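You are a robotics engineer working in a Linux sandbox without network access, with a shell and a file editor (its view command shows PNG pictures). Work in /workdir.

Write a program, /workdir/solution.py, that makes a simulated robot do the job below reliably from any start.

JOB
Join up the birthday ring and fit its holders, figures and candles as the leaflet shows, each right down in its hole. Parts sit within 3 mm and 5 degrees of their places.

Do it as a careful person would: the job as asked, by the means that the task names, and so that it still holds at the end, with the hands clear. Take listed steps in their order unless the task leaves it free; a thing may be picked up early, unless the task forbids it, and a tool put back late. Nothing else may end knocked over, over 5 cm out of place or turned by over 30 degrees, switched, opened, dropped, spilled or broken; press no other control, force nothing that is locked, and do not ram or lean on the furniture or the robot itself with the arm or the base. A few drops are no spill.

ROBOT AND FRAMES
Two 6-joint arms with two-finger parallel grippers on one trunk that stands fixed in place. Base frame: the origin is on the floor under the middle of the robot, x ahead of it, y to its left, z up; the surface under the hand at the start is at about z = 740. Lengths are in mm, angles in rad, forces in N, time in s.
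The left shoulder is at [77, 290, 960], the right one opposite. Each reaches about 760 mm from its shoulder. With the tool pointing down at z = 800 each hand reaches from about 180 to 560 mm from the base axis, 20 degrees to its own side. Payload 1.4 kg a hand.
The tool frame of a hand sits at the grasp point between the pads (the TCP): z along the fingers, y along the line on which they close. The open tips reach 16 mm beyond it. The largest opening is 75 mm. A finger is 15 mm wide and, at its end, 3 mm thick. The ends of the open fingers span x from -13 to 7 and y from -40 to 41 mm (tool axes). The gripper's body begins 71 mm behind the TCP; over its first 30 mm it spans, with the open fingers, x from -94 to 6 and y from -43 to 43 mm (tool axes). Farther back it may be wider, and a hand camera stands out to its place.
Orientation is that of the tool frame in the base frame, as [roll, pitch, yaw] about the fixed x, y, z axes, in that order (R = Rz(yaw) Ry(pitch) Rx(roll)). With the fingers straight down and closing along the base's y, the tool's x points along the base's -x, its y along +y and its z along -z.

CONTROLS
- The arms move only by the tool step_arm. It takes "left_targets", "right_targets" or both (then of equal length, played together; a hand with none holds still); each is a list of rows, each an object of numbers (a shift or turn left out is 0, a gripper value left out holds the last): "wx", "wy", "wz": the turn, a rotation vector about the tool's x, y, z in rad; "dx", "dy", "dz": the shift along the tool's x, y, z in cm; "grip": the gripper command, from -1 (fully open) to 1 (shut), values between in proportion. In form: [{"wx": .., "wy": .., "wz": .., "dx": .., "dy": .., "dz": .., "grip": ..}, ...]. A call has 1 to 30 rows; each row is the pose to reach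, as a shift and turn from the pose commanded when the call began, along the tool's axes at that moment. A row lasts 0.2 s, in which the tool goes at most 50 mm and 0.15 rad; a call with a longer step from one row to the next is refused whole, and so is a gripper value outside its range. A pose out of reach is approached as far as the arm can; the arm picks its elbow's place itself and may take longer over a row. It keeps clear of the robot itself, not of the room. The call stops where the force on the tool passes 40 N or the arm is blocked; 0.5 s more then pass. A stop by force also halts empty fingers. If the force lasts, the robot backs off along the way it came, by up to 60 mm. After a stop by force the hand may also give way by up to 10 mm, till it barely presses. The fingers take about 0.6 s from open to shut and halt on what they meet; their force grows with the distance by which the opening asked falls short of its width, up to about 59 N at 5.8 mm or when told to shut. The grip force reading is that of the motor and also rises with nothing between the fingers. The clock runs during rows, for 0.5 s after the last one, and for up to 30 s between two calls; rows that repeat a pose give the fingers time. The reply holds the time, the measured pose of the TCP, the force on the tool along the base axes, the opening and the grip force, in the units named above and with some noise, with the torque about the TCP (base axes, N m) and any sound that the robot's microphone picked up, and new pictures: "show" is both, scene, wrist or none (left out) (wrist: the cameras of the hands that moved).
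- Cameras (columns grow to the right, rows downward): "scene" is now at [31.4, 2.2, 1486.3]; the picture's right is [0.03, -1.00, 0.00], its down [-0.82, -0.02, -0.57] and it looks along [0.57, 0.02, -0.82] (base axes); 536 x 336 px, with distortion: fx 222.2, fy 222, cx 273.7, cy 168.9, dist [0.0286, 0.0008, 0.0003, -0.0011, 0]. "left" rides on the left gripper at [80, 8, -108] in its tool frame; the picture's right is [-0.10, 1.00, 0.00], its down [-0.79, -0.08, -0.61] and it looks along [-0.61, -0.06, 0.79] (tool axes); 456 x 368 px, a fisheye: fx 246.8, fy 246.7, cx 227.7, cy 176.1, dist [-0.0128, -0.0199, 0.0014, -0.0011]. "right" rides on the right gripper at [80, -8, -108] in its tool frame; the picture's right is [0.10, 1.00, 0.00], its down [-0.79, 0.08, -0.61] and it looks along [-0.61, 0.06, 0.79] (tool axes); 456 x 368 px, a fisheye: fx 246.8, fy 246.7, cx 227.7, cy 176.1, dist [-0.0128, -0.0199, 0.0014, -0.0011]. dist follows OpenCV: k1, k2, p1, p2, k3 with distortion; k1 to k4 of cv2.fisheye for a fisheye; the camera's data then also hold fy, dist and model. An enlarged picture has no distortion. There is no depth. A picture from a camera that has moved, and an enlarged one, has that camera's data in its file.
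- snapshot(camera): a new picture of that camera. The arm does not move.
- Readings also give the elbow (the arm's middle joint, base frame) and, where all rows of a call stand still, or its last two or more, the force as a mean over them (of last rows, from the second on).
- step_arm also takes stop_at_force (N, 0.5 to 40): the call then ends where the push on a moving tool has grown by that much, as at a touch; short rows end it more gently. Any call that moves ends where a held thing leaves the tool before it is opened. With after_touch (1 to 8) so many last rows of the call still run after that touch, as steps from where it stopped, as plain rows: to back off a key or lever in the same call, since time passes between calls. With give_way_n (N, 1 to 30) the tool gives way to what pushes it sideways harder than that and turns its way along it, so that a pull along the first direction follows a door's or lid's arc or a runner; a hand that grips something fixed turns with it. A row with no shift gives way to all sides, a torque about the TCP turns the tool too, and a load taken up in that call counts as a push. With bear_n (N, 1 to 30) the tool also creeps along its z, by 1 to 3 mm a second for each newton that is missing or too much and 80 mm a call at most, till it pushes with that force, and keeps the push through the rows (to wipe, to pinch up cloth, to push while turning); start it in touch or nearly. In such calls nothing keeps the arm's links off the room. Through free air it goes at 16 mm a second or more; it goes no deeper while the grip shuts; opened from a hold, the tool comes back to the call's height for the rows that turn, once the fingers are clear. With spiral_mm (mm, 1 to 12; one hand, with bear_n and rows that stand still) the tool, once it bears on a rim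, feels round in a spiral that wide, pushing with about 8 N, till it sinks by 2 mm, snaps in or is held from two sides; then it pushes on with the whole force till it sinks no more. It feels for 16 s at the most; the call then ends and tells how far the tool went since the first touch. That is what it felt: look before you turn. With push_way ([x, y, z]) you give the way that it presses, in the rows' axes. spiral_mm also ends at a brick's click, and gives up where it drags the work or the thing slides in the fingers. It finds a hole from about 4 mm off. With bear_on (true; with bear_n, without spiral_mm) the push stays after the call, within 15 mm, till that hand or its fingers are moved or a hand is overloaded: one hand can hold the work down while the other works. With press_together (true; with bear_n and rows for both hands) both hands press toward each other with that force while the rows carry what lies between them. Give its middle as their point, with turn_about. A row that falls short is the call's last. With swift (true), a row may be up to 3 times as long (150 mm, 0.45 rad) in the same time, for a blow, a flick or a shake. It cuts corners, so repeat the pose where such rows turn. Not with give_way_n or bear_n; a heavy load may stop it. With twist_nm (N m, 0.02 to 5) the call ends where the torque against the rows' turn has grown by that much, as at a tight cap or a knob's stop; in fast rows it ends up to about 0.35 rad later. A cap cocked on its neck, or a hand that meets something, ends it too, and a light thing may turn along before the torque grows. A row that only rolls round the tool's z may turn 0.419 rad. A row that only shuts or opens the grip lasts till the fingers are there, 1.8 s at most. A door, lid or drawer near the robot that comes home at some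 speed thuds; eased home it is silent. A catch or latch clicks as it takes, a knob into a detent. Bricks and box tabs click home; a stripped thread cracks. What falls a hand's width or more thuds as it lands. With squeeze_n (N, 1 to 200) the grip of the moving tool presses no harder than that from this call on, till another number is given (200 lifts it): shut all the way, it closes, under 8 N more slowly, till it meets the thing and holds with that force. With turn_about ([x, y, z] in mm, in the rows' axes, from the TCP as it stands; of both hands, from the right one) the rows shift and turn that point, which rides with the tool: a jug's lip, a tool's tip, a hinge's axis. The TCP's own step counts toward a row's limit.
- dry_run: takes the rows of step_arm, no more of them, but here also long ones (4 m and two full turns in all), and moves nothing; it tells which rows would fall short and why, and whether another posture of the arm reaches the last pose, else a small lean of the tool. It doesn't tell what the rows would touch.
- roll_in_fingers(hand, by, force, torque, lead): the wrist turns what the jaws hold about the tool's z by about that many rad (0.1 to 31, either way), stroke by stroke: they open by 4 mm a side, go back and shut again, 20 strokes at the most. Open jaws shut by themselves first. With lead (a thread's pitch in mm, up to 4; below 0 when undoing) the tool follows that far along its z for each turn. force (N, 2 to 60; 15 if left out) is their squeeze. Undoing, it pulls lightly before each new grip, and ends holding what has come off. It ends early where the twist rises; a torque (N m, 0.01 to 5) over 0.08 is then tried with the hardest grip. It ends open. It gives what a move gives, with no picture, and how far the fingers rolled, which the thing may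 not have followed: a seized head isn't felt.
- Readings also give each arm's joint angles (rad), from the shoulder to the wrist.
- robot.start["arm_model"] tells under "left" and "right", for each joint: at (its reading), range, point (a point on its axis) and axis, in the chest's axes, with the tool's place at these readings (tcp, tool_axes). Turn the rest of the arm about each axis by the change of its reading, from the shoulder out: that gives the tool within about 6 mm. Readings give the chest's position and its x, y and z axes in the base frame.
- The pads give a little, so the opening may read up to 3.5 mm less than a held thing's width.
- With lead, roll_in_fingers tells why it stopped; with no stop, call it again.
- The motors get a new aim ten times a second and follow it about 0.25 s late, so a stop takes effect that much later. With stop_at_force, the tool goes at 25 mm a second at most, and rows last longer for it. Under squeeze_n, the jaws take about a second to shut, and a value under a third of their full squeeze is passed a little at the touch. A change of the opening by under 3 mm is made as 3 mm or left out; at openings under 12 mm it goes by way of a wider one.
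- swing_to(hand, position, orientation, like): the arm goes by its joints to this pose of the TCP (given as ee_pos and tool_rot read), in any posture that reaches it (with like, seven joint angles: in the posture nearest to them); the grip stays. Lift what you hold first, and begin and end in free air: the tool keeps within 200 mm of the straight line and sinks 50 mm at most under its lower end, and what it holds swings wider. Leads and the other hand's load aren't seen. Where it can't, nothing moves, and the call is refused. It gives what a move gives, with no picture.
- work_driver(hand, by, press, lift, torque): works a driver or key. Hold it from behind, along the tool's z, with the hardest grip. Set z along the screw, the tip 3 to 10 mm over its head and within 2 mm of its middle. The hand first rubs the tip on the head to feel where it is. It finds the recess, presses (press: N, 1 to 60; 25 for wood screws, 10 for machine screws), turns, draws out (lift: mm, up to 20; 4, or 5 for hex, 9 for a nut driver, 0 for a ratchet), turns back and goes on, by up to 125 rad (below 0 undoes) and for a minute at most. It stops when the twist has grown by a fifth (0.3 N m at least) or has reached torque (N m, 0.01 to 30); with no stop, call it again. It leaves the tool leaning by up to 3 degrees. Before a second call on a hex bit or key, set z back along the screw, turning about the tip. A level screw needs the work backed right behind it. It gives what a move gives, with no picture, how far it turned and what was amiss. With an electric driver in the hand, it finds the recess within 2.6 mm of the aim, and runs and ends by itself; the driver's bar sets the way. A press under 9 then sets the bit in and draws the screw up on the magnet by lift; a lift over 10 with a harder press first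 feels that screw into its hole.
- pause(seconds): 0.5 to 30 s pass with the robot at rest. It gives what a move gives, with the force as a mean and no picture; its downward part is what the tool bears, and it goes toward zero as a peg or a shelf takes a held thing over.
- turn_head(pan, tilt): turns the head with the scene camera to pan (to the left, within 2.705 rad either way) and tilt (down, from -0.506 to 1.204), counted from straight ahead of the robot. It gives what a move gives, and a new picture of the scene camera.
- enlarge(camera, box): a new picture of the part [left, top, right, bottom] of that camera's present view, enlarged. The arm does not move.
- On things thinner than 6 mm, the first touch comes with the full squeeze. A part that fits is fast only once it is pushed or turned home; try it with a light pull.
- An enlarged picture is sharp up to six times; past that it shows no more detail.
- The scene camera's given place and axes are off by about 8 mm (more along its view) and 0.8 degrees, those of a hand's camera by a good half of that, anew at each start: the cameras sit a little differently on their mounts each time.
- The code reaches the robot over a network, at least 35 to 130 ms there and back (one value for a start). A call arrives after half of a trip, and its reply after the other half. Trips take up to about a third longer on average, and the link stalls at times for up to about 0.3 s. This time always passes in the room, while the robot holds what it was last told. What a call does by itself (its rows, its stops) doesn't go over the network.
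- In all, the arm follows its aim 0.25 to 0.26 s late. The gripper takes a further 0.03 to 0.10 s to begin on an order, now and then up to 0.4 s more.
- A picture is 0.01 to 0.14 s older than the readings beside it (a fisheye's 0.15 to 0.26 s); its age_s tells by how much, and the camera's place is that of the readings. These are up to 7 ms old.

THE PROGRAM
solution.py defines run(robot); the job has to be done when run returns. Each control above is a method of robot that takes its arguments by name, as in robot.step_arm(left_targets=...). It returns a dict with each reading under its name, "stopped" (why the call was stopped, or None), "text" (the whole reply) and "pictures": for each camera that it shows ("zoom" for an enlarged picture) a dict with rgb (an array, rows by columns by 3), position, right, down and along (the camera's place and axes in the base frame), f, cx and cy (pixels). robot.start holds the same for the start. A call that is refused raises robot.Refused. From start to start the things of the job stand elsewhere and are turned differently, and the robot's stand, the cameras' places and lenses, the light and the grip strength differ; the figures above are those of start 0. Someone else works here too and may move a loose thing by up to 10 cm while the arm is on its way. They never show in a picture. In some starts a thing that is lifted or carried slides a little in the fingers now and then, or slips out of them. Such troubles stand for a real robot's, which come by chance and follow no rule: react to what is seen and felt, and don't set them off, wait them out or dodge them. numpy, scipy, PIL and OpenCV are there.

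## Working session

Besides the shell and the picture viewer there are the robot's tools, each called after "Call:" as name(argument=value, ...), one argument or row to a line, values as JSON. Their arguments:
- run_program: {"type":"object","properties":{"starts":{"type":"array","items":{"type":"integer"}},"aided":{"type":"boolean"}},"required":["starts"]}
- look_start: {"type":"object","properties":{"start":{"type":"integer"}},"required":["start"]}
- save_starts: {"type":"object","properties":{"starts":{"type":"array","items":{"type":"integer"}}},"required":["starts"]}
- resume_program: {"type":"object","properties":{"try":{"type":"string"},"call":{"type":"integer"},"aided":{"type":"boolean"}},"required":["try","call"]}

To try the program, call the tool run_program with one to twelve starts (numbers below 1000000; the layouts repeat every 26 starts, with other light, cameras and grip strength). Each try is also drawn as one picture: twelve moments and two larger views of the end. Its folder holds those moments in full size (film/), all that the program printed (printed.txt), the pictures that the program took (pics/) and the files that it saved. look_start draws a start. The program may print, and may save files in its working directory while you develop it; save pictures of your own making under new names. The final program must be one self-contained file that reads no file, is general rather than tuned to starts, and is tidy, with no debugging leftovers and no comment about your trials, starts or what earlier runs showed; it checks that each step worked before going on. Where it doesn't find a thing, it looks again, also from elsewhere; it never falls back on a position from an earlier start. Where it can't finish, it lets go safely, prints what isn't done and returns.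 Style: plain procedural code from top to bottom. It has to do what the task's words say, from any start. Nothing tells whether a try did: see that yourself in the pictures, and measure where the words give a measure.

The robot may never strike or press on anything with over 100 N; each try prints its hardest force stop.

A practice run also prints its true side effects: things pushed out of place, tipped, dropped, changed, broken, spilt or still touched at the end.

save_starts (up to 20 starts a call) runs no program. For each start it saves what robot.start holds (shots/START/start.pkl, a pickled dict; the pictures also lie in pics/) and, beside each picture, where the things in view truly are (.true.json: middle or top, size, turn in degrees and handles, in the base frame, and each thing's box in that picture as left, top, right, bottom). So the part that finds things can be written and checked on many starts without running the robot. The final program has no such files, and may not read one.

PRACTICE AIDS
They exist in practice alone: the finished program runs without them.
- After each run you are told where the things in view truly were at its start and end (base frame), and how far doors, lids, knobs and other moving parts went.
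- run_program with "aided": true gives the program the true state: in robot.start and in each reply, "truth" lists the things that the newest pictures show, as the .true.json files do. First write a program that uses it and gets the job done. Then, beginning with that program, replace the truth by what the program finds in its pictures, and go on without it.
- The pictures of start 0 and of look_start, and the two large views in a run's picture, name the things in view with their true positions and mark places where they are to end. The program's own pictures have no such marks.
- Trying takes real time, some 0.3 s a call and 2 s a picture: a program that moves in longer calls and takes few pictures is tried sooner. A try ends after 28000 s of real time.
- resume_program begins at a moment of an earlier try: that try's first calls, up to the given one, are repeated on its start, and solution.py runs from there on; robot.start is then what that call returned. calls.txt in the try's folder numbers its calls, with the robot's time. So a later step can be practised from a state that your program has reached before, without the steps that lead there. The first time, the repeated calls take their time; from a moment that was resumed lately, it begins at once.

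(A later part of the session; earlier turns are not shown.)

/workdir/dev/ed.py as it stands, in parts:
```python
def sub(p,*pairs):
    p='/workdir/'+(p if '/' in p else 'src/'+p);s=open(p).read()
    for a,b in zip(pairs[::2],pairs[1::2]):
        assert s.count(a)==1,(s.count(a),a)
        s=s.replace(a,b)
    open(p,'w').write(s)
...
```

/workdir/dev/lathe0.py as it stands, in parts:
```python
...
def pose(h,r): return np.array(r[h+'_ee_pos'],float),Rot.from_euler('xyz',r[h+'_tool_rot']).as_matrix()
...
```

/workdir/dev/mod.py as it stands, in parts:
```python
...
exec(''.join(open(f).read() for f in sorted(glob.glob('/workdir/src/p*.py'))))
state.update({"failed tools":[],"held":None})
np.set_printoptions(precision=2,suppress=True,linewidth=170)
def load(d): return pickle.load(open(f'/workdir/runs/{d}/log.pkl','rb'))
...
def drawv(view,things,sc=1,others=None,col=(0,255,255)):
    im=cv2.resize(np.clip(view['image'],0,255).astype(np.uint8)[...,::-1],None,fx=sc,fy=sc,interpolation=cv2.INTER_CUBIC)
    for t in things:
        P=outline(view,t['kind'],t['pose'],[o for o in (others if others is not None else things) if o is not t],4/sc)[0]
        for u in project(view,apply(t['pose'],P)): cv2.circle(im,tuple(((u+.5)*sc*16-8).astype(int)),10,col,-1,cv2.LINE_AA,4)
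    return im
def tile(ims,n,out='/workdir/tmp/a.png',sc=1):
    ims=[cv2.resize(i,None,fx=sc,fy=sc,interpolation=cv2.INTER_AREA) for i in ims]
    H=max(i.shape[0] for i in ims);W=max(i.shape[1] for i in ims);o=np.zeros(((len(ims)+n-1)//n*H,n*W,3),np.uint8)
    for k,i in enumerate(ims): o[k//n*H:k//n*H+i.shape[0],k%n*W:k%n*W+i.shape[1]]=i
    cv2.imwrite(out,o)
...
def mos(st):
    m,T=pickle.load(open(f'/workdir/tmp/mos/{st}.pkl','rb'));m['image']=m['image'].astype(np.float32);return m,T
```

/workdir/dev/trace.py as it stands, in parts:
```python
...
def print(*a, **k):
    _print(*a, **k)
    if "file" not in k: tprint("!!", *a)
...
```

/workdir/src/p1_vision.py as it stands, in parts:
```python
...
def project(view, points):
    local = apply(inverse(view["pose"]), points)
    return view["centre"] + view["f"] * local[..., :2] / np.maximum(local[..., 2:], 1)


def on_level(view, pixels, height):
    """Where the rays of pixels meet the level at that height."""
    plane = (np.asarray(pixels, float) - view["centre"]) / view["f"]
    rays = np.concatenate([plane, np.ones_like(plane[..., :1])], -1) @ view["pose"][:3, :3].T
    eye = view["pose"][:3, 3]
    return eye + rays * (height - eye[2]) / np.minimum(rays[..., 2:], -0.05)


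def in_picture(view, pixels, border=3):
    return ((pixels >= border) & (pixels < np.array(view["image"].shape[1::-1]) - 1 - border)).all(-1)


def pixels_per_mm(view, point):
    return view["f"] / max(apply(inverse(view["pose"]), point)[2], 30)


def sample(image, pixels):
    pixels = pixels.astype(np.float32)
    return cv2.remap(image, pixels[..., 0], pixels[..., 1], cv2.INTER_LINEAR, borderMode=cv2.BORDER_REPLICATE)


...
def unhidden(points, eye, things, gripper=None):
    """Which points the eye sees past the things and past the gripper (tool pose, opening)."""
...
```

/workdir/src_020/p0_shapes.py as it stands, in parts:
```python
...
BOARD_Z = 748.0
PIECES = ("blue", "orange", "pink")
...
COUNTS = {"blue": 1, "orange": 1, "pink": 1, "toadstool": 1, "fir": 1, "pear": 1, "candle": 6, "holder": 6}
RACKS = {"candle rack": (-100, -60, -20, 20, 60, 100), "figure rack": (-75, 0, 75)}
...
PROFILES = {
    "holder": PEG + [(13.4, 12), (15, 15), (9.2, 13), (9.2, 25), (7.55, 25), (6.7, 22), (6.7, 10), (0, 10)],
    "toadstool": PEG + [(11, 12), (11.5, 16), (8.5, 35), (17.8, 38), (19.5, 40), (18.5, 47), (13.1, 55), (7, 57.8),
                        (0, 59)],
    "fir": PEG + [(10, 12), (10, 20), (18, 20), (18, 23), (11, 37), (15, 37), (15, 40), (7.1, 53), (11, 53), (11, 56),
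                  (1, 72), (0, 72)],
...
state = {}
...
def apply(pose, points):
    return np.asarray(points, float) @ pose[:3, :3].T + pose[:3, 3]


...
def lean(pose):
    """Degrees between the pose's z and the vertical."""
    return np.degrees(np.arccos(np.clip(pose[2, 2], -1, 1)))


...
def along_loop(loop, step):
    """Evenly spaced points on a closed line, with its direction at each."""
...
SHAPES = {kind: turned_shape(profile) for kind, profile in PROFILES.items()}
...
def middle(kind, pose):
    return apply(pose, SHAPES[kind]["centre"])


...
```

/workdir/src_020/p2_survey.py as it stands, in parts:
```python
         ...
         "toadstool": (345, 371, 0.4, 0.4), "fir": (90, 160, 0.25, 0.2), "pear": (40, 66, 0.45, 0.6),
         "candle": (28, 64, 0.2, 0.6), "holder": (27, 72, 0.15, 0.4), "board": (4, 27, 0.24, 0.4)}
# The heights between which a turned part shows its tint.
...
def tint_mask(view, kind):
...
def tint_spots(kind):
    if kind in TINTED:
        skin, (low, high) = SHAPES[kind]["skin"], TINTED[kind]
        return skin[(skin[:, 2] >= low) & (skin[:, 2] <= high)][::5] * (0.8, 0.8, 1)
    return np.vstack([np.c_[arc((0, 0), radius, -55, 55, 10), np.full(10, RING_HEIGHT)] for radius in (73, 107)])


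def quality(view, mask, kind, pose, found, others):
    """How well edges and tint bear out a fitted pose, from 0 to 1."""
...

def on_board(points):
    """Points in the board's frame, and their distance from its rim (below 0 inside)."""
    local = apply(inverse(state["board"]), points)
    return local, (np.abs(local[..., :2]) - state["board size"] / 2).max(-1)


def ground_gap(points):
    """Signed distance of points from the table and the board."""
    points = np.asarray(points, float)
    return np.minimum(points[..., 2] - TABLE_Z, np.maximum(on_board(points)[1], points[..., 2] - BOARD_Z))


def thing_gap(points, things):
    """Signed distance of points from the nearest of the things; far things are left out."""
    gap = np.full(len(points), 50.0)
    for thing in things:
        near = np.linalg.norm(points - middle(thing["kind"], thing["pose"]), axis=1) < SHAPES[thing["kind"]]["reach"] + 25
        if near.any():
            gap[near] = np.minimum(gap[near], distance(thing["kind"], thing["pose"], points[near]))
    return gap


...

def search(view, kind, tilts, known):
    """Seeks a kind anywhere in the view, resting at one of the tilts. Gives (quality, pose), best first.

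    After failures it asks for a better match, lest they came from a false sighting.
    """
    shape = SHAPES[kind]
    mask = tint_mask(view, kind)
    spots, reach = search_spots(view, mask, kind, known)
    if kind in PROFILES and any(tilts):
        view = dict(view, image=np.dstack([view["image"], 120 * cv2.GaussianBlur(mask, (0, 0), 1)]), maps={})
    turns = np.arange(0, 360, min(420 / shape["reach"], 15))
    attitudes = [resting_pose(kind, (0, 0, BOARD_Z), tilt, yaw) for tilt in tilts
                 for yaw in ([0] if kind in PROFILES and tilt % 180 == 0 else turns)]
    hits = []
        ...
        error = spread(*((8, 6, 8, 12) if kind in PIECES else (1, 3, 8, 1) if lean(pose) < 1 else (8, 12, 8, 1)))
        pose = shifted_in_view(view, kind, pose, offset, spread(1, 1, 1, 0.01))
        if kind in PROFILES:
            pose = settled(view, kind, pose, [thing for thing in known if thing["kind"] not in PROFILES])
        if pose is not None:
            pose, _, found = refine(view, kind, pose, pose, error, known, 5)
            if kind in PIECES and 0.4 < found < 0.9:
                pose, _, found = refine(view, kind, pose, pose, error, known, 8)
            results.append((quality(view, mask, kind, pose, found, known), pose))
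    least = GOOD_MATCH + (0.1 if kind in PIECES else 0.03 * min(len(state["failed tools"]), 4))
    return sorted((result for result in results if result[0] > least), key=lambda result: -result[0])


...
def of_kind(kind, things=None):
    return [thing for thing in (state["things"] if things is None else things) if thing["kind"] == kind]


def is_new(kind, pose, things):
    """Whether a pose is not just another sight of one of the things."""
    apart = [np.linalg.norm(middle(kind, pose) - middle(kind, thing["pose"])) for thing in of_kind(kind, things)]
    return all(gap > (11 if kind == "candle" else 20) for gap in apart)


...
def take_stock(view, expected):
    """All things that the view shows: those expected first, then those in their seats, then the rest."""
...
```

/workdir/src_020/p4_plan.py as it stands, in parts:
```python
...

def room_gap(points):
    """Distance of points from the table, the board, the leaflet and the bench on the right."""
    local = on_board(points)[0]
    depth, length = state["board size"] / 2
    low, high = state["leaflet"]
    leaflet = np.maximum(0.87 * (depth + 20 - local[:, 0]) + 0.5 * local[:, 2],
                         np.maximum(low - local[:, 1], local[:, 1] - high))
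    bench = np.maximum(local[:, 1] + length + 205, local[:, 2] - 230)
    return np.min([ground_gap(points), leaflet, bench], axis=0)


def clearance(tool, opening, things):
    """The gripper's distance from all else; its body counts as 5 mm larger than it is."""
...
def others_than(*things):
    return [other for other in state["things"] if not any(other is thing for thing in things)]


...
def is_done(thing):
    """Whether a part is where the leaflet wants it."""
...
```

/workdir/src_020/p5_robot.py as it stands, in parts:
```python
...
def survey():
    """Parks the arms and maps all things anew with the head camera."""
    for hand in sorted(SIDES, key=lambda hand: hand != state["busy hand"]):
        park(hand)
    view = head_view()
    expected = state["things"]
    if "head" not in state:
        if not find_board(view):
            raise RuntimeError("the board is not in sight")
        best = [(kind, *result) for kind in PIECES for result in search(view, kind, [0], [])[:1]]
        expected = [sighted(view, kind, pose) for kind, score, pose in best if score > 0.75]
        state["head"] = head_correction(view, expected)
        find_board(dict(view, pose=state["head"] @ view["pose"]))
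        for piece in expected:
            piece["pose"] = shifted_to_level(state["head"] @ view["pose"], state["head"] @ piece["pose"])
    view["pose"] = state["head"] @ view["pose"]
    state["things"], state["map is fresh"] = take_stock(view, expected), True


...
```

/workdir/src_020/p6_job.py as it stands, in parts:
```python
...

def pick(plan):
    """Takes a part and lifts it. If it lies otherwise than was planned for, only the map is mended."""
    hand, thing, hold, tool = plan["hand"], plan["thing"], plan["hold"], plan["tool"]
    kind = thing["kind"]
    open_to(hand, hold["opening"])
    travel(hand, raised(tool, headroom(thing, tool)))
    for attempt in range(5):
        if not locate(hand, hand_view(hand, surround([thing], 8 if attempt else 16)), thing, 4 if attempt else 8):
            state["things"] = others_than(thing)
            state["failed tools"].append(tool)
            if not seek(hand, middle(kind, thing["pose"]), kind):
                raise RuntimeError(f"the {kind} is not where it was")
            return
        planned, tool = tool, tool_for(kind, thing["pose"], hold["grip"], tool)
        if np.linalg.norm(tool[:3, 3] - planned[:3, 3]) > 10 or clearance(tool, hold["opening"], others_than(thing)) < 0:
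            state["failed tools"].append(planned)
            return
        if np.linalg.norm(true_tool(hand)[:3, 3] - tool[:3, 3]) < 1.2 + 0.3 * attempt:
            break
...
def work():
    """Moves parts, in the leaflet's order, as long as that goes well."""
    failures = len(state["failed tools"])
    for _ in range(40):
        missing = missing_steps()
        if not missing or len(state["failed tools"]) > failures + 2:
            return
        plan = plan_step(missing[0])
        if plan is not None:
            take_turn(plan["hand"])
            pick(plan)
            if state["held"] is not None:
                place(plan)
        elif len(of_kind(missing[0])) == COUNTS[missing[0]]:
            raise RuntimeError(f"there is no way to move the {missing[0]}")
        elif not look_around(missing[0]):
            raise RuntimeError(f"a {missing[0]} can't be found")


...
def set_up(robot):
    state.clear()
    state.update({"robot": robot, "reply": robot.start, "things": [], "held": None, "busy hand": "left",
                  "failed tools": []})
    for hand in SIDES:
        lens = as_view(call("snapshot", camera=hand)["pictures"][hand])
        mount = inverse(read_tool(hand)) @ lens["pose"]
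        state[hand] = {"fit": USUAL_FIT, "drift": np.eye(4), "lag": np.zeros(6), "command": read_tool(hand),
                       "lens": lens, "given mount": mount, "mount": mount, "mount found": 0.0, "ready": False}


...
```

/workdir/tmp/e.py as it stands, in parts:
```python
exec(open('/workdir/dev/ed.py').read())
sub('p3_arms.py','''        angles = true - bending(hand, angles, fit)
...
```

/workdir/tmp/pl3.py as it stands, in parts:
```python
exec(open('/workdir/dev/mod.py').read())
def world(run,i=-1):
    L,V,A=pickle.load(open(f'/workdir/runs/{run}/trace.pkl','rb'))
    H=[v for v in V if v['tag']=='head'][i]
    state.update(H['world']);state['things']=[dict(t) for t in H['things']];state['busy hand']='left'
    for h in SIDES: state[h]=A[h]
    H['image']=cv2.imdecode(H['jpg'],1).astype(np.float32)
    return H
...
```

View /workdir/tmp/a.png

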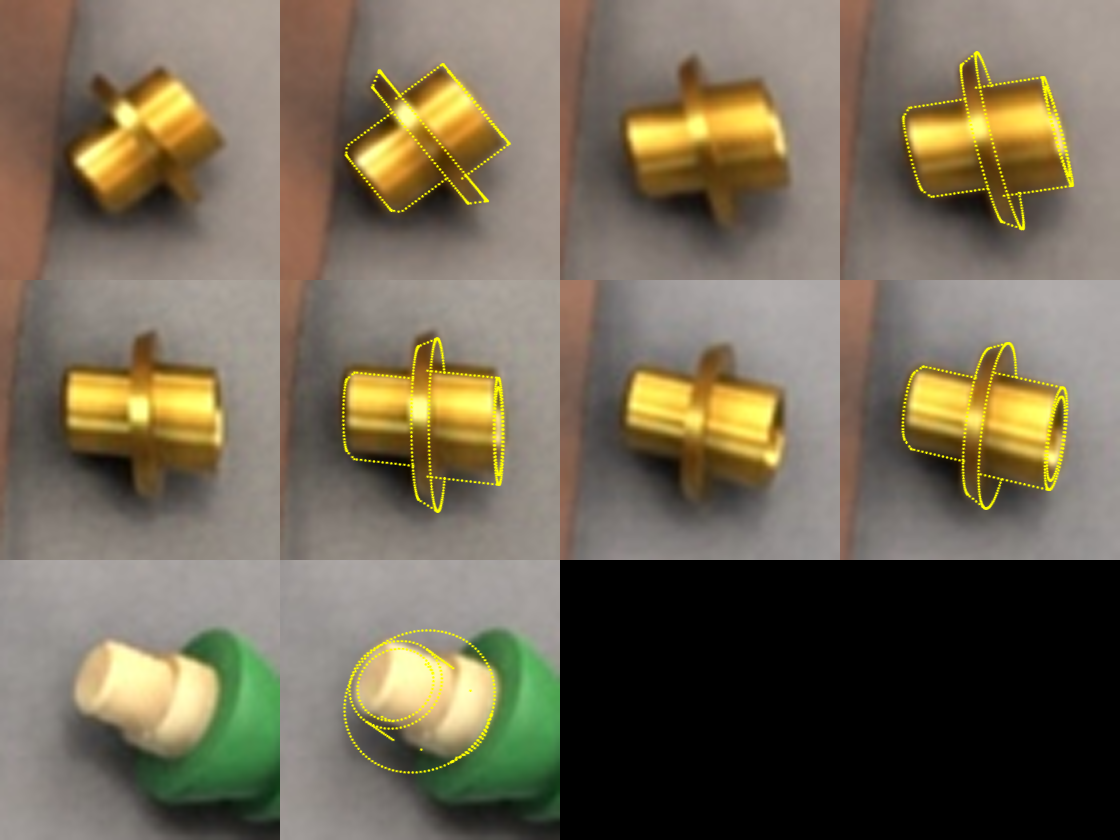

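```bash
cd /workdir; cat > tmp/cast.py <<'E'
exec(open('/workdir/tmp/pl3.py').read().split("if __name__")[0])
def views():
    for st in range(26):
        v,T=mos(st);W=pickle.load(open(f'/workdir/tmp/mos/{st}.world','rb'));v['pose']=W['cam'];state.update({k:W[k] for k in('board','board size','leaflet','things')});yield st,v
    for st in (26,27,29,30,32,33,34,37,40,41,42): yield st,world(f'020_start{st}',0)
if __name__=='__main__':
  for st,v in views():
    tint_mask(v,'holder');d,l=state['board size']/2
    B=project(v,apply(state['board'],[(x,y,0) for x in np.linspace(-d+10,d-10,30) for y in np.linspace(-l+10,l-10,60)]))[None]
    T=project(v,apply(state['board'],[(x,y,-8) for x in np.linspace(-d+10,d-10,30) for y in np.linspace(-l-120,-l-20,20)]))[None]
    L=project(v,apply(state['board'],[(x,y,0) for x in np.linspace(d+25,d+60,10) for y in np.linspace(state['leaflet'][0]+20,state['leaflet'][1]-20,40)]))[None]
    Hh=np.vstack([project(v,apply(t['pose'],tint_spots('holder'))) for t in of_kind('holder')[:4]])[None]
    Cc=np.vstack([project(v,apply(t['pose'],tint_spots('candle'))) for t in of_kind('candle')])[None]
    f=lambda P:'%3.0f %.2f %.1f'%tuple(np.median(sample(v['hsv'],P)[0],0))
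    print('%2d'%st,'board',f(B),'table',f(T),'leaf',f(L),'hold',f(Hh),'cand',f(Cc),'| tinted board %.2f table %.2f leaf %.2f'%tuple(sample(tint_mask(v,'holder'),P).mean() for P in (B,T,L)))
E
python3 tmp/cast.py
```

```text
 0 board  18 0.36 0.9 table  60 0.02 1.1 leaf  38 0.06 1.4 hold  37 0.79 1.3 cand  44 0.42 1.5 | tinted board 0.06 table 0.03 leaf 0.03
 1 board  18 0.40 0.9 table  14 0.07 1.0 leaf  28 0.07 1.4 hold  35 0.79 1.5 cand  43 0.44 1.5 | tinted board 0.06 table 0.00 leaf 0.02
 2 board  17 0.43 0.9 table  18 0.11 1.1 leaf  25 0.17 1.4 hold  35 0.79 1.6 cand  39 0.51 1.5 | tinted board 0.05 table 0.00 leaf 0.13
 3 board  19 0.40 0.9 table  21 0.08 1.1 leaf  27 0.10 1.3 hold  37 0.75 1.4 cand  43 0.44 1.5 | tinted board 0.08 table 0.02 leaf 0.00
 4 board  17 0.43 0.9 table  16 0.13 1.1 leaf  24 0.18 1.3 hold  34 0.76 1.4 cand  38 0.51 1.5 | tinted board 0.08 table 0.01 leaf 0.01
 5 board  19 0.38 0.9 table  23 0.06 1.1 leaf  33 0.10 1.4 hold  38 0.75 1.4 cand  43 0.45 1.5 | tinted board 0.07 table 0.00 leaf 0.05
 6 board  14 0.33 0.9 table 267 0.05 1.1 leaf  21 0.04 1.4 hold  38 0.58 1.5 cand  44 0.40 1.5 | tinted board 0.06 table 0.03 leaf 0.03
 7 board  18 0.41 0.9 table  18 0.09 1.1 leaf  27 0.14 1.4 hold  36 0.78 1.5 cand  41 0.46 1.5 | tinted board 0.08 table 0.00 leaf 0.06
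 8 board  19 0.42 0.9 table  23 0.11 1.1 leaf  28 0.13 1.4 hold  37 0.75 1.4 cand  43 0.45 1.5 | tinted board 0.08 table 0.00 leaf 0.05
 9 board  17 0.38 0.9 table  37 0.04 1.1 leaf  31 0.06 1.0 hold  36 0.75 1.4 cand  43 0.43 1.5 | tinted board 0.05 table 0.02 leaf 0.01
10 board  19 0.37 1.0 table  19 0.04 1.1 leaf  31 0.07 1.1 hold  36 0.77 1.4 cand  42 0.46 1.4 | tinted board 0.08 table 0.00 leaf 0.00
11 board  18 0.33 0.9 table 230 0.01 1.1 leaf 225 0.03 1.1 hold  42 0.71 1.3 cand  50 0.38 1.4 | tinted board 0.07 table 0.00 leaf 0.00
12 board  19 0.37 0.9 table  24 0.04 1.1 leaf  35 0.09 1.3 hold  41 0.73 1.5 cand  43 0.46 1.5 | tinted board 0.06 table 0.02 leaf 0.02
13 board  19 0.39 0.9 table  19 0.06 1.1 leaf  30 0.11 1.4 hold  39 0.69 1.5 cand  42 0.46 1.5 | tinted board 0.06 table 0.01 leaf 0.02
14 board  19 0.37 0.9 table  22 0.03 1.0 leaf  27 0.03 1.1 hold  41 0.68 1.5 cand  44 0.43 1.5 | tinted board 0.07 table 0.03 leaf 0.00
15 board  21 0.40 0.9 table  42 0.07 1.1 leaf  40 0.06 1.0 hold  36 0.79 1.4 cand  44 0.46 1.5 | tinted board 0.06 table 0.02 leaf 0.00
16 board  19 0.39 0.9 table  26 0.07 1.0 leaf  31 0.09 1.1 hold  39 0.71 1.5 cand  42 0.45 1.5 | tinted board 0.05 table 0.01 leaf 0.00
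17 board  20 0.45 0.9 table  26 0.13 1.1 leaf  28 0.13 1.1 hold  35 0.83 1.5 cand  42 0.47 1.6 | tinted board 0.07 table 0.00 leaf 0.19
18 board  18 0.36 0.9 table  29 0.02 1.1 leaf  35 0.07 1.3 hold  39 0.73 1.5 cand  43 0.44 1.5 | tinted board 0.07 table 0.02 leaf 0.01
19 board  17 0.39 0.9 table   8 0.05 1.0 leaf  25 0.10 1.5 hold  36 0.80 1.4 cand  41 0.46 1.5 | tinted board 0.08 table 0.00 leaf 0.02
20 board  19 0.41 0.9 table  21 0.09 1.1 leaf  28 0.12 1.3 hold  35 0.79 1.3 cand  41 0.47 1.5 | tinted board 0.06 table 0.00 leaf 0.07
21 board  19 0.41 0.9 table  22 0.10 1.1 leaf  28 0.11 1.3 hold  37 0.63 1.5 cand  41 0.43 1.4 | tinted board 0.06 table 0.01 leaf 0.00
22 board  19 0.38 0.9 table  18 0.05 1.1 leaf  21 0.04 1.0 hold  37 0.74 1.5 cand  40 0.46 1.4 | tinted board 0.07 table 0.00 leaf 0.00
23 board  18 0.39 0.9 table  16 0.06 1.1 leaf  30 0.08 1.0 hold  35 0.80 1.3 cand  41 0.46 1.5 | tinted board 0.06 table 0.00 leaf 0.00
24 board  18 0.39 0.9 table  10 0.05 1.1 leaf  28 0.08 1.4 hold  36 0.76 1.5 cand  42 0.43 1.6 | tinted board 0.06 table 0.00 leaf 0.02
25 board  19 0.36 0.9 table  95 0.01 1.1 leaf  69 0.03 1.2 hold  38 0.78 1.5 cand  46 0.40 1.5 | tinted board 0.07 table 0.01 leaf 0.00
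26 board  17 0.34 1.0 table 271 0.02 1.2 leaf  67 0.03 1.5 hold  39 0.74 1.4 cand  46 0.39 1.7 | tinted board 0.07 table 0.03 leaf 0.04
27 board  19 0.43 1.0 table  25 0.11 1.1 leaf  30 0.16 1.4 hold  37 0.80 1.5 cand  39 0.50 1.6 | tinted board 0.06 table 0.00 leaf 0.43
29 board  21 0.42 1.0 table  34 0.10 1.2 leaf  38 0.11 1.4 hold  40 0.77 1.7 cand  44 0.46 1.7 | tinted board 0.08 table 0.02 leaf 0.03
30 board  20 0.38 1.0 table  34 0.04 1.1 leaf  41 0.08 1.3 hold  45 0.74 1.5 cand  44 0.44 1.6 | tinted board 0.09 table 0.02 leaf 0.06
32 board  19 0.44 1.0 table  25 0.12 1.1 leaf  32 0.17 1.5 hold  43 0.69 1.6 cand  40 0.49 1.6 | tinted board 0.06 table 0.03 leaf 0.62
33 board  20 0.41 1.0 table  28 0.09 1.2 leaf  34 0.12 1.6 hold  42 0.75 1.6 cand  43 0.45 1.7 | tinted board 0.09 table 0.00 leaf 0.11
34 board  19 0.36 1.0 table  13 0.03 1.1 leaf  52 0.01 1.4 hold  44 0.65 1.4 cand  56 0.36 1.5 | tinted board 0.08 table 0.00 leaf 0.01
37 board  19 0.41 1.0 table  16 0.08 1.1 leaf  17 0.08 1.1 hold  39 0.81 1.5 cand  41 0.47 1.6 | tinted board 0.06 table 0.00 leaf 0.01
40 board  19 0.38 1.0 table  19 0.04 1.2 leaf  20 0.03 1.1 hold  41 0.73 1.7 cand  45 0.42 1.7 | tinted board 0.07 table 0.03 leaf 0.00
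41 board  19 0.36 1.0 table  12 0.03 1.2 leaf   0 0.01 1.1 hold  43 0.65 1.5 cand  42 0.45 1.6 | tinted board 0.06 table 0.02 leaf 0.00
42 board  18 0.37 0.9 table  12 0.02 1.1 leaf  33 0.04 1.1 hold  42 0.72 1.7 cand  42 0.46 1.6 | tinted board 0.05 table 0.01 leaf 0.00
```

```bash
cd /workdir; python3 - <<'E'
exec(open('/workdir/dev/ed.py').read())
sub('src/p2_survey.py','"holder": (27, 72, 0.15, 0.4)','"holder": (27, 72, 0.22, 0.4)',
'''def on_board(points):''','''def surroundings(view, mask, kind, pose, known):
    """The shares of the bare ground just around a part's image that have its tint, and that have not."""
    hull = cv2.convexHull(project(view, apply(pose, SHAPES[kind]["skin"])).astype(np.float32))[:, 0]
    line, way = along_loop(hull, 3)
    pixels = line + way[:, ::-1] * (1, -1) * 3 * pixels_per_mm(view, pose[:3, 3])
    bare = unhidden(on_level(view, pixels, BOARD_Z + 1), view["pose"][:3, 3], known) & in_picture(view, pixels)
    tinted = sample(mask, pixels[None])[0] > 0.5
    return np.mean(bare & tinted), np.mean(bare & ~tinted)


def on_board(points):''',
'''def thing_gap(points, things):''','''def room_gap(points):
    """Distance of points from the table, the board, the leaflet and the bench on the right."""
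    local = on_board(points)[0]
    depth, length = state["board size"] / 2
    low, high = state["leaflet"]
    leaflet = np.maximum(0.87 * (depth + 20 - local[:, 0]) + 0.5 * local[:, 2],
                         np.maximum(low - local[:, 1], local[:, 1] - high))
    bench = np.maximum(local[:, 1] + length + 205, local[:, 2] - 230)
    return np.min([ground_gap(points), leaflet, bench], axis=0)


def thing_gap(points, things):''',
'''def search(view, kind, tilts, known):
    """Seeks a kind anywhere in the view, resting at one of the tilts. Gives (quality, pose), best first.

    After failures it asks for a better match, lest they came from a false sighting.
    """
''','''def credit(view, mask, kind, pose, found, known):
    """How much speaks for a part that a search has come upon. Places that proved wrong count less."""
    score = quality(view, mask, kind, pose, found, known)
    score -= 0.08 * min(sum(np.linalg.norm(middle(kind, pose) - place) < 15 for place in state["doubts"]), 2)
    if kind in PIECES:
        return score - 0.1
    skin = apply(pose, SHAPES[kind]["skin"])
    if min(room_gap(skin).min(), thing_gap(skin, [thing for thing in known if thing["kind"] in PROFILES]).min()) < -6:
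        return 0.0
    tinted, plain = surroundings(view, mask, kind, pose, known)
    return score * (1 - tinted) + 0.12 * plain


def search(view, kind, tilts, known):
    """Seeks a kind anywhere in the view, resting at one of the tilts. Gives (credit, pose), best first."""
''',
'''            results.append((quality(view, mask, kind, pose, found, known), pose))
    least = GOOD_MATCH + (0.1 if kind in PIECES else 0.03 * min(len(state["failed tools"]), 4))
    return sorted((result for result in results if result[0] > least), key=lambda result: -result[0])''',
'''            results.append((credit(view, mask, kind, pose, found, known), pose))
    return sorted((result for result in results if result[0] > GOOD_MATCH), key=lambda result: -result[0])''')
import re
s=open('/workdir/src/p4_plan.py').read();m=re.search(r'def room_gap.*?\n\n\n',s,re.S);open('/workdir/src/p4_plan.py','w').write(s[:m.start()]+s[m.end():])
sub('src/p5_robot.py','if score > 0.75]','if score > 0.65]')
sub('src/p6_job.py','''            state["things"] = others_than(thing)
            state["failed tools"].append(tool)
''','''            doubt(thing)
''','''def pick(plan):''','''def doubt(thing):
    """Takes a thing off the map, as it may never have been there."""
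    state["things"] = others_than(thing)
    state["doubts"].append(middle(thing["kind"], thing["pose"]))


def pick(plan):''','''            raise RuntimeError(f"there is no way''','''            for thing in [thing for thing in of_kind(missing[0]) if not is_done(thing)]:
                doubt(thing)
            raise RuntimeError(f"there is no way''','"failed tools": []})','"failed tools": [], "doubts": []})')
sub('dev/mod.py','"held":None}','"held":None,"doubts":[]}')
E
cat > tmp/sv2.py <<'E'
# sv2.py: first survey on saved head views; prints the scores at the margin
exec(open('/workdir/tmp/cast.py').read().split("if __name__")[0])
cv2.setNumThreads(1);_s=search
def search(view,kind,tilts,known):
    global GOOD_MATCH
    GOOD_MATCH=0.35;r=_s(view,kind,tilts,known);GOOD_MATCH=0.55;o=[];sel=list(known)
    for q,p in r:
        if is_new(kind,p,sel): o.append(q);sel.append(dict(kind=kind,pose=p))
    n=COUNTS[kind]-len(of_kind(kind,known));Q.append(f"{kind[:3]}{'L' if tilts[0] else ''}:"+'/'.join('%d'%(100*q) for q in o[max(0,n-(3 if kind=='holder' else 1)):n+1]));return [x for x in r if x[0]>GOOD_MATCH]
for i,(st,v) in enumerate(views()):
    if i%2!=int(sys.argv[1]): continue
    Q=[];old=state['things'];T=take_stock(v,[t for t in old if t['kind'] in PIECES or t['kind'] in RACKS])
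    print(st,len(T),' '.join(Q),[(t['kind'],middle(t['kind'],t['pose']).round(),int(lean(t['pose']))) for t in T if is_new(t['kind'],t['pose'],old)] or '',flush=True)
E
(python3 tmp/sv2.py 0 > tmp/o0.txt 2>&1 &) ; python3 tmp/sv2.py 1 > tmp/o1.txt 2>&1; sleep 8; sort -n tmp/o0.txt tmp/o1.txt
```

```text
                                                  ^
                                                  ^
    exec(open('/workdir/tmp/cast.py').read().split("if __name__")[0])
    exec(open('/workdir/tmp/cast.py').read().split("if __name__")[0])
    exec(open('/workdir/tmp/pl3.py').read().split("
    exec(open('/workdir/tmp/pl3.py').read().split("
    ~~~~^^^^^^^^^^^^^^^^^^^^^^^^^^^^^^^^^^^^^^^^^^^^^^^^^^^^^^^^^^^^^
    ~~~~^^^^^^^^^^^^^^^^^^^^^^^^^^^^^^^^^^^^^^^^^^^^^^^^^^^^^^^^^^^^^
  File "/workdir/tmp/sv2.py", line 2, in <module>
  File "/workdir/tmp/sv2.py", line 2, in <module>
  File "<string>", line 1
  File "<string>", line 1
SyntaxError: unterminated string literal (detected at line 1)
SyntaxError: unterminated string literal (detected at line 1)
Traceback (most recent call last):
Traceback (most recent call last):
```

```bash
cd /workdir; grep -n "SURVEY\|PICK\|PLACE\|!!\|placed" runs/020_start37/trace.txt | cut -c1-120 | sed 's/\[real.*//' | tail -42
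```

```text
453: 726.1   placed; done: True off [0. 0.] lean 0.6
454: 726.1 PICK #411 candle left [523.  -2. 748.] tilt 34 cost 2.4  
463: 748.8 PLACE #420 candle [497. 227. 767.] tilt 35 
493: 780.3   placed; done: True off [0. 0.] lean 1.2
494: 780.3 PICK #441 candle left [518. -39. 748.] tilt 34 cost 2.0  
503: 802.1 PLACE #450 candle [352. 280. 766.] tilt 34 
528: 831.1   placed; done: True off [0. 0.] lean 1.8
577: 865.7 PICK #480 candle right [522. -82. 748.] tilt 29 cost 2.5  
580: 874.7   NOT PICKED 36.0
581: 874.7 PICK #484 candle right [544. -74. 748.] tilt 34 cost 2.4  
590: 894.2 PLACE #493 candle [470. 144. 766.] tilt 34 
630: 935.1   placed; done: True off [0. 0.] lean 0.6
631: 935.1 PICK #520 candle right [ 521. -121.  748.] tilt 40 cost 2.8  
634: 944.0   NOT PICKED 36.0
635: 944.0 PICK #523 candle right [ 522. -162.  748.] tilt 40 cost 2.7  
644: 964.7 PLACE #532 candle [350. 241. 766.] tilt 40 
674: 996.3   placed; done: True off [0. 0.] lean 0.5
675: 996.3 PICK #553 candle right [ 532. -113.  748.] tilt 25 cost 1.4  
678:1004.9   NOT PICKED 36.0
679:1004.9 PICK #556 candle right [ 543. -112.  748.] tilt 25 cost 1.3  
688:1023.9 PLACE #565 candle [409. 142. 766.] tilt 25 
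713:1050.0   placed; done: True off [0. 0.] lean 1.0
714:1059.3 SURVEY 20 missing ['candle'] can(519,233,766/0) can(358,283,763/0) can(447,128,763/0) can(508,229,757/0) can(
715:1059.3 PICK #601 candle left [358. 283. 763.] tilt 9 cost 0.6  
724:1095.6 PLACE #610 candle [470. 280. 766.] tilt 9 
766:1135.1 !! Trying again: the candle did not go into its place
767:1136.7 PLACE #637 candle [472. 281. 767.] tilt 5 
809:1175.2 !! Trying again: the candle did not go into its place
810:1176.7 PLACE #664 candle [333.  23. 748.] tilt 9 
819:1201.3   placed; done: False off [116.63 -18.  ] lean 0.0
820:1211.9 SURVEY 20 missing ['candle'] can(338,18,748/0) can(334,233,756/0) can(347,241,748/0) 
821:1211.9 PICK #693 candle left [338.  18. 748.] tilt 9 cost 0.1  
828:1240.2 PLACE #700 candle [490. 272. 766.] tilt 9 
920:1326.5 !! Trying again: the candle did not go into its place
921:1328.1 PLACE #757 candle [491. 272. 765.] tilt 14 
1073:1470.5 !! Trying again: the candle did not go into its place
1074:1472.0 PLACE #850 candle [333.  23. 748.] tilt 16 
1083:1496.5 !! Trying again: the candle did not stay where it was put
1084:1507.1 SURVEY 20 missing ['candle'] can(343,239,756/0) can(406,52,762/84) 
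1085:1507.1 PICK #879 candle left [343. 239. 756.] tilt 5 cost 1.8  
1092:1541.1 PLACE #886 candle [491. 272. 766.] tilt 5 
1093:1550.3 !! CAP ['candle']
```

```bash
cd /workdir; sed -i 's/^if __name__==/if  __name__==/' tmp/cast.py; sed -i '2s/split("if __name__")/split("if  __name__")/' tmp/sv2.py; (python3 tmp/sv2.py 0 > tmp/o0.txt 2>&1 &) ; (python3 tmp/sv2.py 1 > tmp/o1.txt 2>&1 &); grep "SURVEY\|!!" runs/020_start37/trace.txt | sed 's/\[real.*//' | cut -c1-400 | tail -12 | head -5;  cat > tmp/hv.py <<'E'
# hv.py RUN i j..: head surveys with fits, cropped to the ring
exec(open('/workdir/tmp/pl3.py').read().split("if __name__")[0])
ims=[]
for i in sys.argv[2:]:
    H=world(sys.argv[1],int(i));c=project(H,of_kind('blue')[0]['pose'][:3,3]).astype(int)-(220,250)
    v=dict(H,image=H['image'][c[1]:c[1]+440,c[0]:c[0]+440],centre=H['centre']-c);ims+=[drawv(v,[],1.5),drawv(v,state['things'],1.5)]
    print([(t['kind'][:3],*t['pose'][:3,3].round().astype(int).tolist()) for t in state['things'] if t['kind'] in ('holder','candle',*PIECES)])
tile(ims,2)
E
python3 tmp/hv.py 020_start37 -3
```

```text
  10.1 SURVEY 20 missing ['blue', 'orange', 'pink', 'holder', 'toadstool', 'fir', 'pear', 'candle'] blu(330,177,748/0) ora(501,593,748/0) pin(353,601,748/0) toa(448,-62,748/0) fir(447,-137,748/0) pea(448,13,748/0) can(523,-42,748/0) can(522,-82,748/0) can(522,-122,748/0) can(522,-162,748/0) can(523,38,748/0) can(523,-2,748/0) hol(391,-135,748/0) hol(387,-16,748/0) hol(319,-168,748/0) hol(372,-62,7
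1059.3 SURVEY 20 missing ['candle'] can(519,233,766/0) can(358,283,763/0) can(447,128,763/0) can(508,229,757/0) can(328,231,756/0) 
1135.1 !! Trying again: the candle did not go into its place
1175.2 !! Trying again: the candle did not go into its place
1211.9 SURVEY 20 missing ['candle'] can(338,18,748/0) can(334,233,756/0) can(347,241,748/0) 
[('blu', 412, 211, 748), ('ora', 411, 211, 748), ('pin', 412, 211, 748), ('can', 519, 233, 766), ('can', 358, 283, 763), ('can', 447, 128, 763), ('can', 383, 127, 766), ('can', 508, 229, 757), ('can', 328, 231, 756), ('hol', 442, 126, 756), ('hol', 500, 226, 756), ('hol', 470, 280, 756), ('hol', 354, 281, 756), ('hol', 323, 228, 756), ('hol', 380, 127, 756)]
```

View /workdir/tmp/a.png

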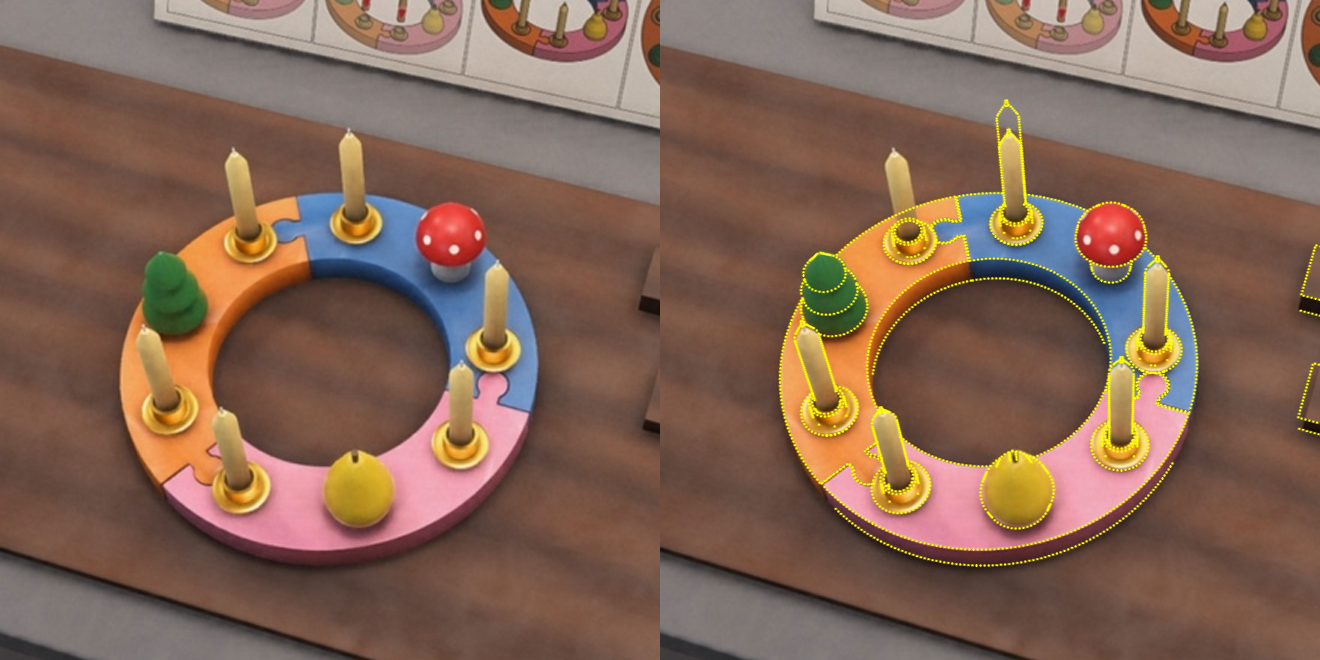

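```bash
cd /workdir; sed -n '529,598p' runs/020_start37/trace.txt | sed 's/  */ /g; s/\[ /[/g' | cut -c1-130; grep -h "CAL" runs/020_start*/trace.txt | sed 's/  */ /g' | cut -c1-120
```

```text
 848.9 travel to [337. 69. 900.] err [-1. 0. -0.3]
 848.9 mount right 0.99 [-0.65 0.21 0.32 1.47 1.31 4.53]
 848.9 #474 see toadstool f=267 found 0.72 d [1.5 -9.9 -8.6 61.2 43.1 29.3] sd [1.3 0.7 6.8 2. 2. 1.3]
 848.9 #474 see fir f=267 found 0.82 d [-5.2 6.7 -12.1 -38.1 -47.4 -48.3] sd [1.5 1.4 7. 2.1 4.4 2.9]
 848.9 #474 see pear f=267 found 0.87 d [-0.7 1.7 6.2 -10.6 -14.3 9.8] sd [0.7 0.4 3.8 0.4 0.7 0.7]
 848.9 #474 see blue f=267 found 0.83 d [0.2 0.1 -2. -2.1 -7.1 2.1] sd [0.2 0.3 0.2 0.7 0.5 0.8]
 848.9 #474 see orange f=267 found 0.75 d [0.9 -0.2 0.1 -0.3 -2.9 1.1] sd [0.3 0.3 0.4 0.4 1.2 0.9]
 848.9 #474 see pink f=267 found 0.95 d [0.9 0.2 0.9 1.2 2.1 -0.3] sd [0.2 0.2 0.4 0.2 0.6 0.6]
 848.9 #474 see holder f=267 found 0.70 d [0.3 -0.3 -7.9 1. 2.1 -2.7] sd [0.6 0.6 4.3 1.3 1.6 2.1]
 848.9 #474 see holder f=267 found 0.62 d [-0.1 -0. 14.3 2.4 -1.7 -2.5] sd [0.6 0.7 3.3 2.3 2.3 1.9]
 848.9 #474 see holder f=267 found 0.68 d [0. -0.5 2. -2.4 -1. -0.2] sd [0.7 0.6 6.2 0.7 2.5 2. ]
 848.9 #474 see holder f=267 found 0.71 d [0.6 0.4 9.5 -1.2 -0.4 -1.2] sd [0.6 0.6 3.1 1.1 0.9 1.2]
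 848.9 #474 see holder f=267 found 0.84 d [0. 0. -7.2 -1. -3.2 -8.7] sd [0.7 0.7 6.3 2.1 3. 2.1]
 848.9 #474 see holder f=267 found 0.67 d [-0.1 -0.4 7.6 -3.7 -2.3 3.6] sd [0.7 0.7 7.7 1. 2.9 2. ]
 848.9 #474 see candle f=267 found 0.88 d [-0.5 -1.1 -1.9 0.7 0.8 2.5] sd [0.7 0.4 12.9 1.1 3.3 1.5]
 848.9 #474 see candle f=267 found 0.87 d [0. -0.1 1.1 0.2 -0.8 2.6] sd [0.6 0.5 15.6 2.1 2.9 1.2]
 856.3 travel to [307. 138. 900.] err [0.5 -0.5 0. ]
 856.3 mount right 0.99 [-0.65 0.21 0.32 1.47 1.31 4.53]
 856.3 #477 see toadstool f=267 found 0.63 d [-0.6 0.8 15.7 4.6 6.3 0.1] sd [0.6 0.6 10.6 2.1 1. 0.9]
 856.3 #477 see fir f=267 found 0.52 d [-0.9 0.9 7.4 -9.9 -4.8 9. ] sd [0.7 0.6 10.9 2.2 2. 1.5]
 856.3 #477 see pear f=267 found 0.79 d [0.3 -0.3 -1.8 -3.2 3.4 5.2] sd [0.5 0.5 1.9 0.6 0.4 0.7]
 856.3 #477 see blue f=267 found 0.82 d [0.1 -0.3 -0.9 0.5 0.9 2.6] sd [0.2 0.3 0.2 0.9 0.3 0.8]
 856.3 #477 see orange f=267 found 0.76 d [0.9 0.1 0.2 -0.4 -0.3 2.3] sd [0.3 0.2 0.3 0.7 0.9 0.8]
 856.3 #477 see pink f=267 found 0.82 d [0.6 0.4 -0.3 1.9 1.6 1.2] sd [0.2 0.2 0.4 0.3 0.3 0.4]
 856.3 #477 see holder f=267 found 0.70 d [0.4 0.4 -6. 3.3 1.3 -0.1] sd [0.5 0.6 4.1 2.5 0.9 2.1]
 856.3 #477 see holder f=267 found 0.55 d [0.1 -0.2 2.4 -6.8 2.1 -8.8] sd [0.7 0.7 14.7 3.4 1.9 2. ]
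 856.3 #477 see holder f=267 found 0.67 d [-0.3 0.1 11.4 7.9 0.5 -1.3] sd [0.6 0.6 7.7 1.5 1.8 1.7]
 856.3 #477 see holder f=267 found 0.72 d [0.4 0.5 -9.1 -0.5 -3.4 1.5] sd [0.5 0.6 3. 3.2 0.9 2.1]
 856.3 #477 see holder f=267 found 0.57 d [-0. 0.1 1.7 0.3 -3. 2.1] sd [0.6 0.6 6.3 3. 2.3 1.8]
 856.3 #477 see holder f=267 found 0.68 d [-0.5 -0.3 -3.1 4.8 1.9 0.4] sd [0.6 0.6 4.1 1.4 1.8 1.4]
 856.3 #477 see candle f=267 found 0.87 d [-0.6 -0.8 -4.9 0.3 -1. -0.9] sd [0.6 0.5 15.8 1.8 2.3 2. ]
 856.3 #477 see candle f=267 found 0.72 d [-0.3 -0.2 2. 0.1 -1.2 2.2] sd [0.5 0.6 13.9 3. 2.4 1.1]
 865.7 travel to [296. 59. 900.] err [-0.4 -0. -0.4]
 865.7 mount right 0.99 [-0.65 0.21 0.32 1.47 1.31 4.53]
 865.7 #480 see fir f=267 found 0.00 d [0. 0. 0. 0. 0. 0.] sd [0.9 0.8 16. 5.7 5.4 5.3]
 865.7 #480 see pear f=267 found 0.93 d [0.4 -0.5 -1.5 6.2 5.8 -1.2] sd [0.7 0.4 4.9 0.4 1.5 1.4]
 865.7 #480 see blue f=267 found 0.85 d [-0.2 0.3 -0. -1. -3.7 0.8] sd [0.2 0.3 0.1 0.6 0.5 0.7]
 865.7 #480 see orange f=267 found 0.78 d [0.7 0.2 0.7 -0.7 -3. 1.4] sd [0.4 0.2 0.4 0.4 1.1 0.9]
 865.7 #480 see pink f=267 found 0.78 d [0.8 0.2 0.6 0.7 2.2 -0.1] sd [0.3 0.2 0.4 0.2 1. 0.9]
 865.7 #480 see holder f=267 found 0.76 d [0. -0.3 -18.1 1. 2.2 -2.5] sd [0.6 0.6 3.6 1.2 2. 2.3]
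 865.7 #480 see holder f=267 found 0.61 d [0. 0.1 -14. 3.3 -0.1 -4.1] sd [0.6 0.6 4.6 1.9 2.4 1.8]
 865.7 #480 see holder f=267 found 0.64 d [-0.5 -0.3 -1.1 -2.4 1.8 -3. ] sd [0.6 0.6 5.4 0.4 2. 1.5]
 865.7 #480 see holder f=267 found 0.85 d [-0.1 0.3 -3.1 -3. -4.6 -1.5] sd [0.6 0.5 4. 1. 1. 1.1]
 865.7 #480 see holder f=267 found 0.00 d [0. 0. 0. 0. 0. 0.] sd [0.7 0.7 16. 4.4 3.9 4.2]
 865.7 #480 see holder f=267 found 0.59 d [-0.2 -0.1 -6.8 -1.2 -2. 0.2] sd [0.7 0.6 4. 0.8 2.9 1.9]
 865.7 #480 see candle f=267 found 0.90 d [-0.2 -1. -3.4 -1.1 -1.5 1.7] sd [0.7 0.4 11.8 0.8 3. 1.3]
 865.7 #480 see candle f=267 found 0.00 d [0. 0. 0. 0. 0. 0.] sd [0.7 0.7 16. 4.6 3.8 3.9]
 865.7 CAL right [-0.97 1. -1.23 -2.37 -1.33 -2.4 0. 0.06 0.14 1.41 -1.53 15.56 1.83]
 865.7 PICK #480 candle right [522. -82. 748.] tilt 29 cost 2.5 [real 3529 cpu 93]
 874.7 travel to [523. -82. 859.] err [-0.4 0.3 -0.3]
 874.7 #484 see candle f=692 found 0.86 d [-0.3 0.4 -5.4 21.5 8.6 0.1] sd [0.4 0.4 3.1 1.7 1.8 1.4]
 874.7 NOT PICKED 36.0
 874.7 PICK #484 candle right [544. -74. 748.] tilt 34 cost 2.4 [real 3550 cpu 93]
 880.1 travel to [544. -73. 859.] err [0.8 0.1 -0.3]
 880.1 #487 see candle f=628 found 0.91 d [-0.3 0.4 -1.4 4.6 6.5 -4.4] sd [0.3 0.5 13.2 1. 0.6 0.7]
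 884.5 ease [4.5 7. -54. ] err [-0.3 -0.1 -0.6] F [-0.3, -0.3, 0.9]
 884.5 #489 see candle f=655 found 0.93 d [-0.2 0.6 0.2 0.3 0.5 0.1] sd [0.3 0.5 15.5 0.5 0.3 0.1]
 887.8 ease [1.3 0.8 0.7] err [0. -0.4 0.8] F [-0.6, 0.0, 0.4]
 887.8 #491 see candle f=654 found 0.93 d [-0.2 0.4 0. -0.3 -0.8 -0.1] sd [0.3 0.5 15.7 0.5 0.3 0.1]
 894.2 ease [0.1 -0.5 23. ] err [-0.8 -0.6 -2. ] F [1.1, -0.4, -0.5]
 894.2 picked 10.9
 894.2 PLACE #493 candle [470. 144. 766.] tilt 34 [real 3609 cpu 94]
 900.0 travel to [470. 144. 859.] err [-0.6 -0.9 -1.3]
 900.0 #496 see blue f=557 found 0.80 d [0.1 0.2 -1.6 0.5 -3.2 0.9] sd [0.1 0.1 0. 0.1 0.1 0.2]
 900.0 #497 see holder f=475 found 0.87 d [-0.6 -0.2 0. 0.2 -0. -0. ] sd [0.2 0.2 1. 0.2 0.2 0.2]
 900.0 #497 see candle f=475 found 0.99 d [1.6 -1.7 0. -0.1 -0.3 0.1] sd [0.4 0.4 4. 0.1 0.1 0.1]
 900.0 offset beside 2.49 above 29.15 [0.6 2.7 29.1] tilt 2.6 
 904.4 ease [1.1 -0.5 -10.2] err [0.9 0.5 1.6] F [-2.4, -1.7, -1.1]
 904.4 #499 see blue f=527 found 0.84 d [-0.1 0.1 -0. 0.9 -1.5 -0.9] sd [0.1 0.1 0. 0.1 0.1 0.2]
 904.4 #500 see holder f=505 found 0.80 d [-0.3 0.2 -0. -0.2 -0.1 -0.1] sd [0.2 0.2 1. 0.1 0.2 0.2]
 63.6 CAL left [ 0.77 -0.52 -0.42 0.97 0.81 0.12 0.07 0.17 0.37 0.77 1.81 0.29 0.56]
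 460.1 CAL right [-0.05 1.53 -2.47 3.3 2.63 2.8 -0.03 0.21 1.06 0.73 8.53 3.71 0.42]
 65.5 CAL left [ -0.72 -0.05 -0.31 0.55 -0.84 1.72 0.05 0.11 0.12 0.95 -3.51 -11.02 1.25]
 540.1 CAL right [ -1.64 -0.5 -1.39 -2.8 -0.09 1.85 0.13 0.15 0.53 0.09 -27.62 -7.59 -0.4 ]
 38.0 CAL left [-0.93 -0.53 -0.26 1.89 0.74 -0.21 0.09 0.22 0.55 0.84 7.09 -2.46 1.15]
 440.7 CAL right [-0.78 0.69 -1.33 3.34 1.72 -0.69 0.07 0.23 0.77 0.5 -1.41 -3.43 2.26]
 65.3 CAL left [ 0.16 -0.02 -0.52 1.88 -0.81 1.4 0.1 0.06 -0.37 0.67 1.8 1.07 0.16]
 424.7 CAL right [ 0.16 -1.35 0.28 1.38 -0.32 -2.52 0.1 0.31 0.75 0.15 11.36 3.92 2.78]
 65.5 CAL left [-0.18 -0.39 -0.18 -1.27 -1.35 5.22 0.05 0.13 0.11 -0. -8.36 -5.69 0.25]
 59.2 CAL left [-0.67 -0.03 -0.37 -0.5 -2.11 0.19 0.05 0.14 0.07 0.75 -0.03 -5.3 1.7 ]
 822.7 CAL right [-0.24 -1.98 1.22 -1.08 -0.42 2.48 0.06 0.14 -0.22 -0.16 -1.83 0.31 -0.86]
 59.3 CAL left [ 0.26 -0.22 0.19 -0.76 0.16 2.31 0.04 0.15 0.1 0.62 4.52 -3.45 2.22]
 949.6 CAL right [-0.12 -1.08 1.02 1.43 -1.35 -0.3 0.03 0.16 -0.23 -0.23 17.45 3.21 0.28]
 60.4 CAL left [ 0.53 -1.21 -0.27 -2.34 2.06 -0.76 0.14 0.11 -0.26 0.25 -21.96 0.84 -0.41]
 865.7 CAL right [-0.97 1. -1.23 -2.37 -1.33 -2.4 0. 0.06 0.14 1.41 -1.53 15.56 1.83]
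 65.3 CAL left [ 0.21 -0.18 -0.35 1.03 1.95 -1.02 0.06 0.1 -0.02 0.64 2.94 -2.52 0.64]
 457.2 CAL right [-0.37 -0.68 -0.11 3.7 0.18 1.34 0.13 0.2 0.46 0.76 14.24 -5.02 1.47]
 38.4 CAL left [ -0.15 -0.51 -0.54 -1.37 -1.08 3.31 0.07 0.14 0.16 0.73 -5.56 -15.1 0.71]
 487.4 CAL right [-0.57 -0.74 -0.92 -0.78 -0.44 -0.05 0.13 0.11 0.35 0.53 -7.16 -8.57 2.01]
 44.0 CAL left [ -0.18 -1.92 -0.23 -3.74 -0.18 3.28 0.08 0.16 0.18 0.92 -11.01 3.37 -1.71]
```

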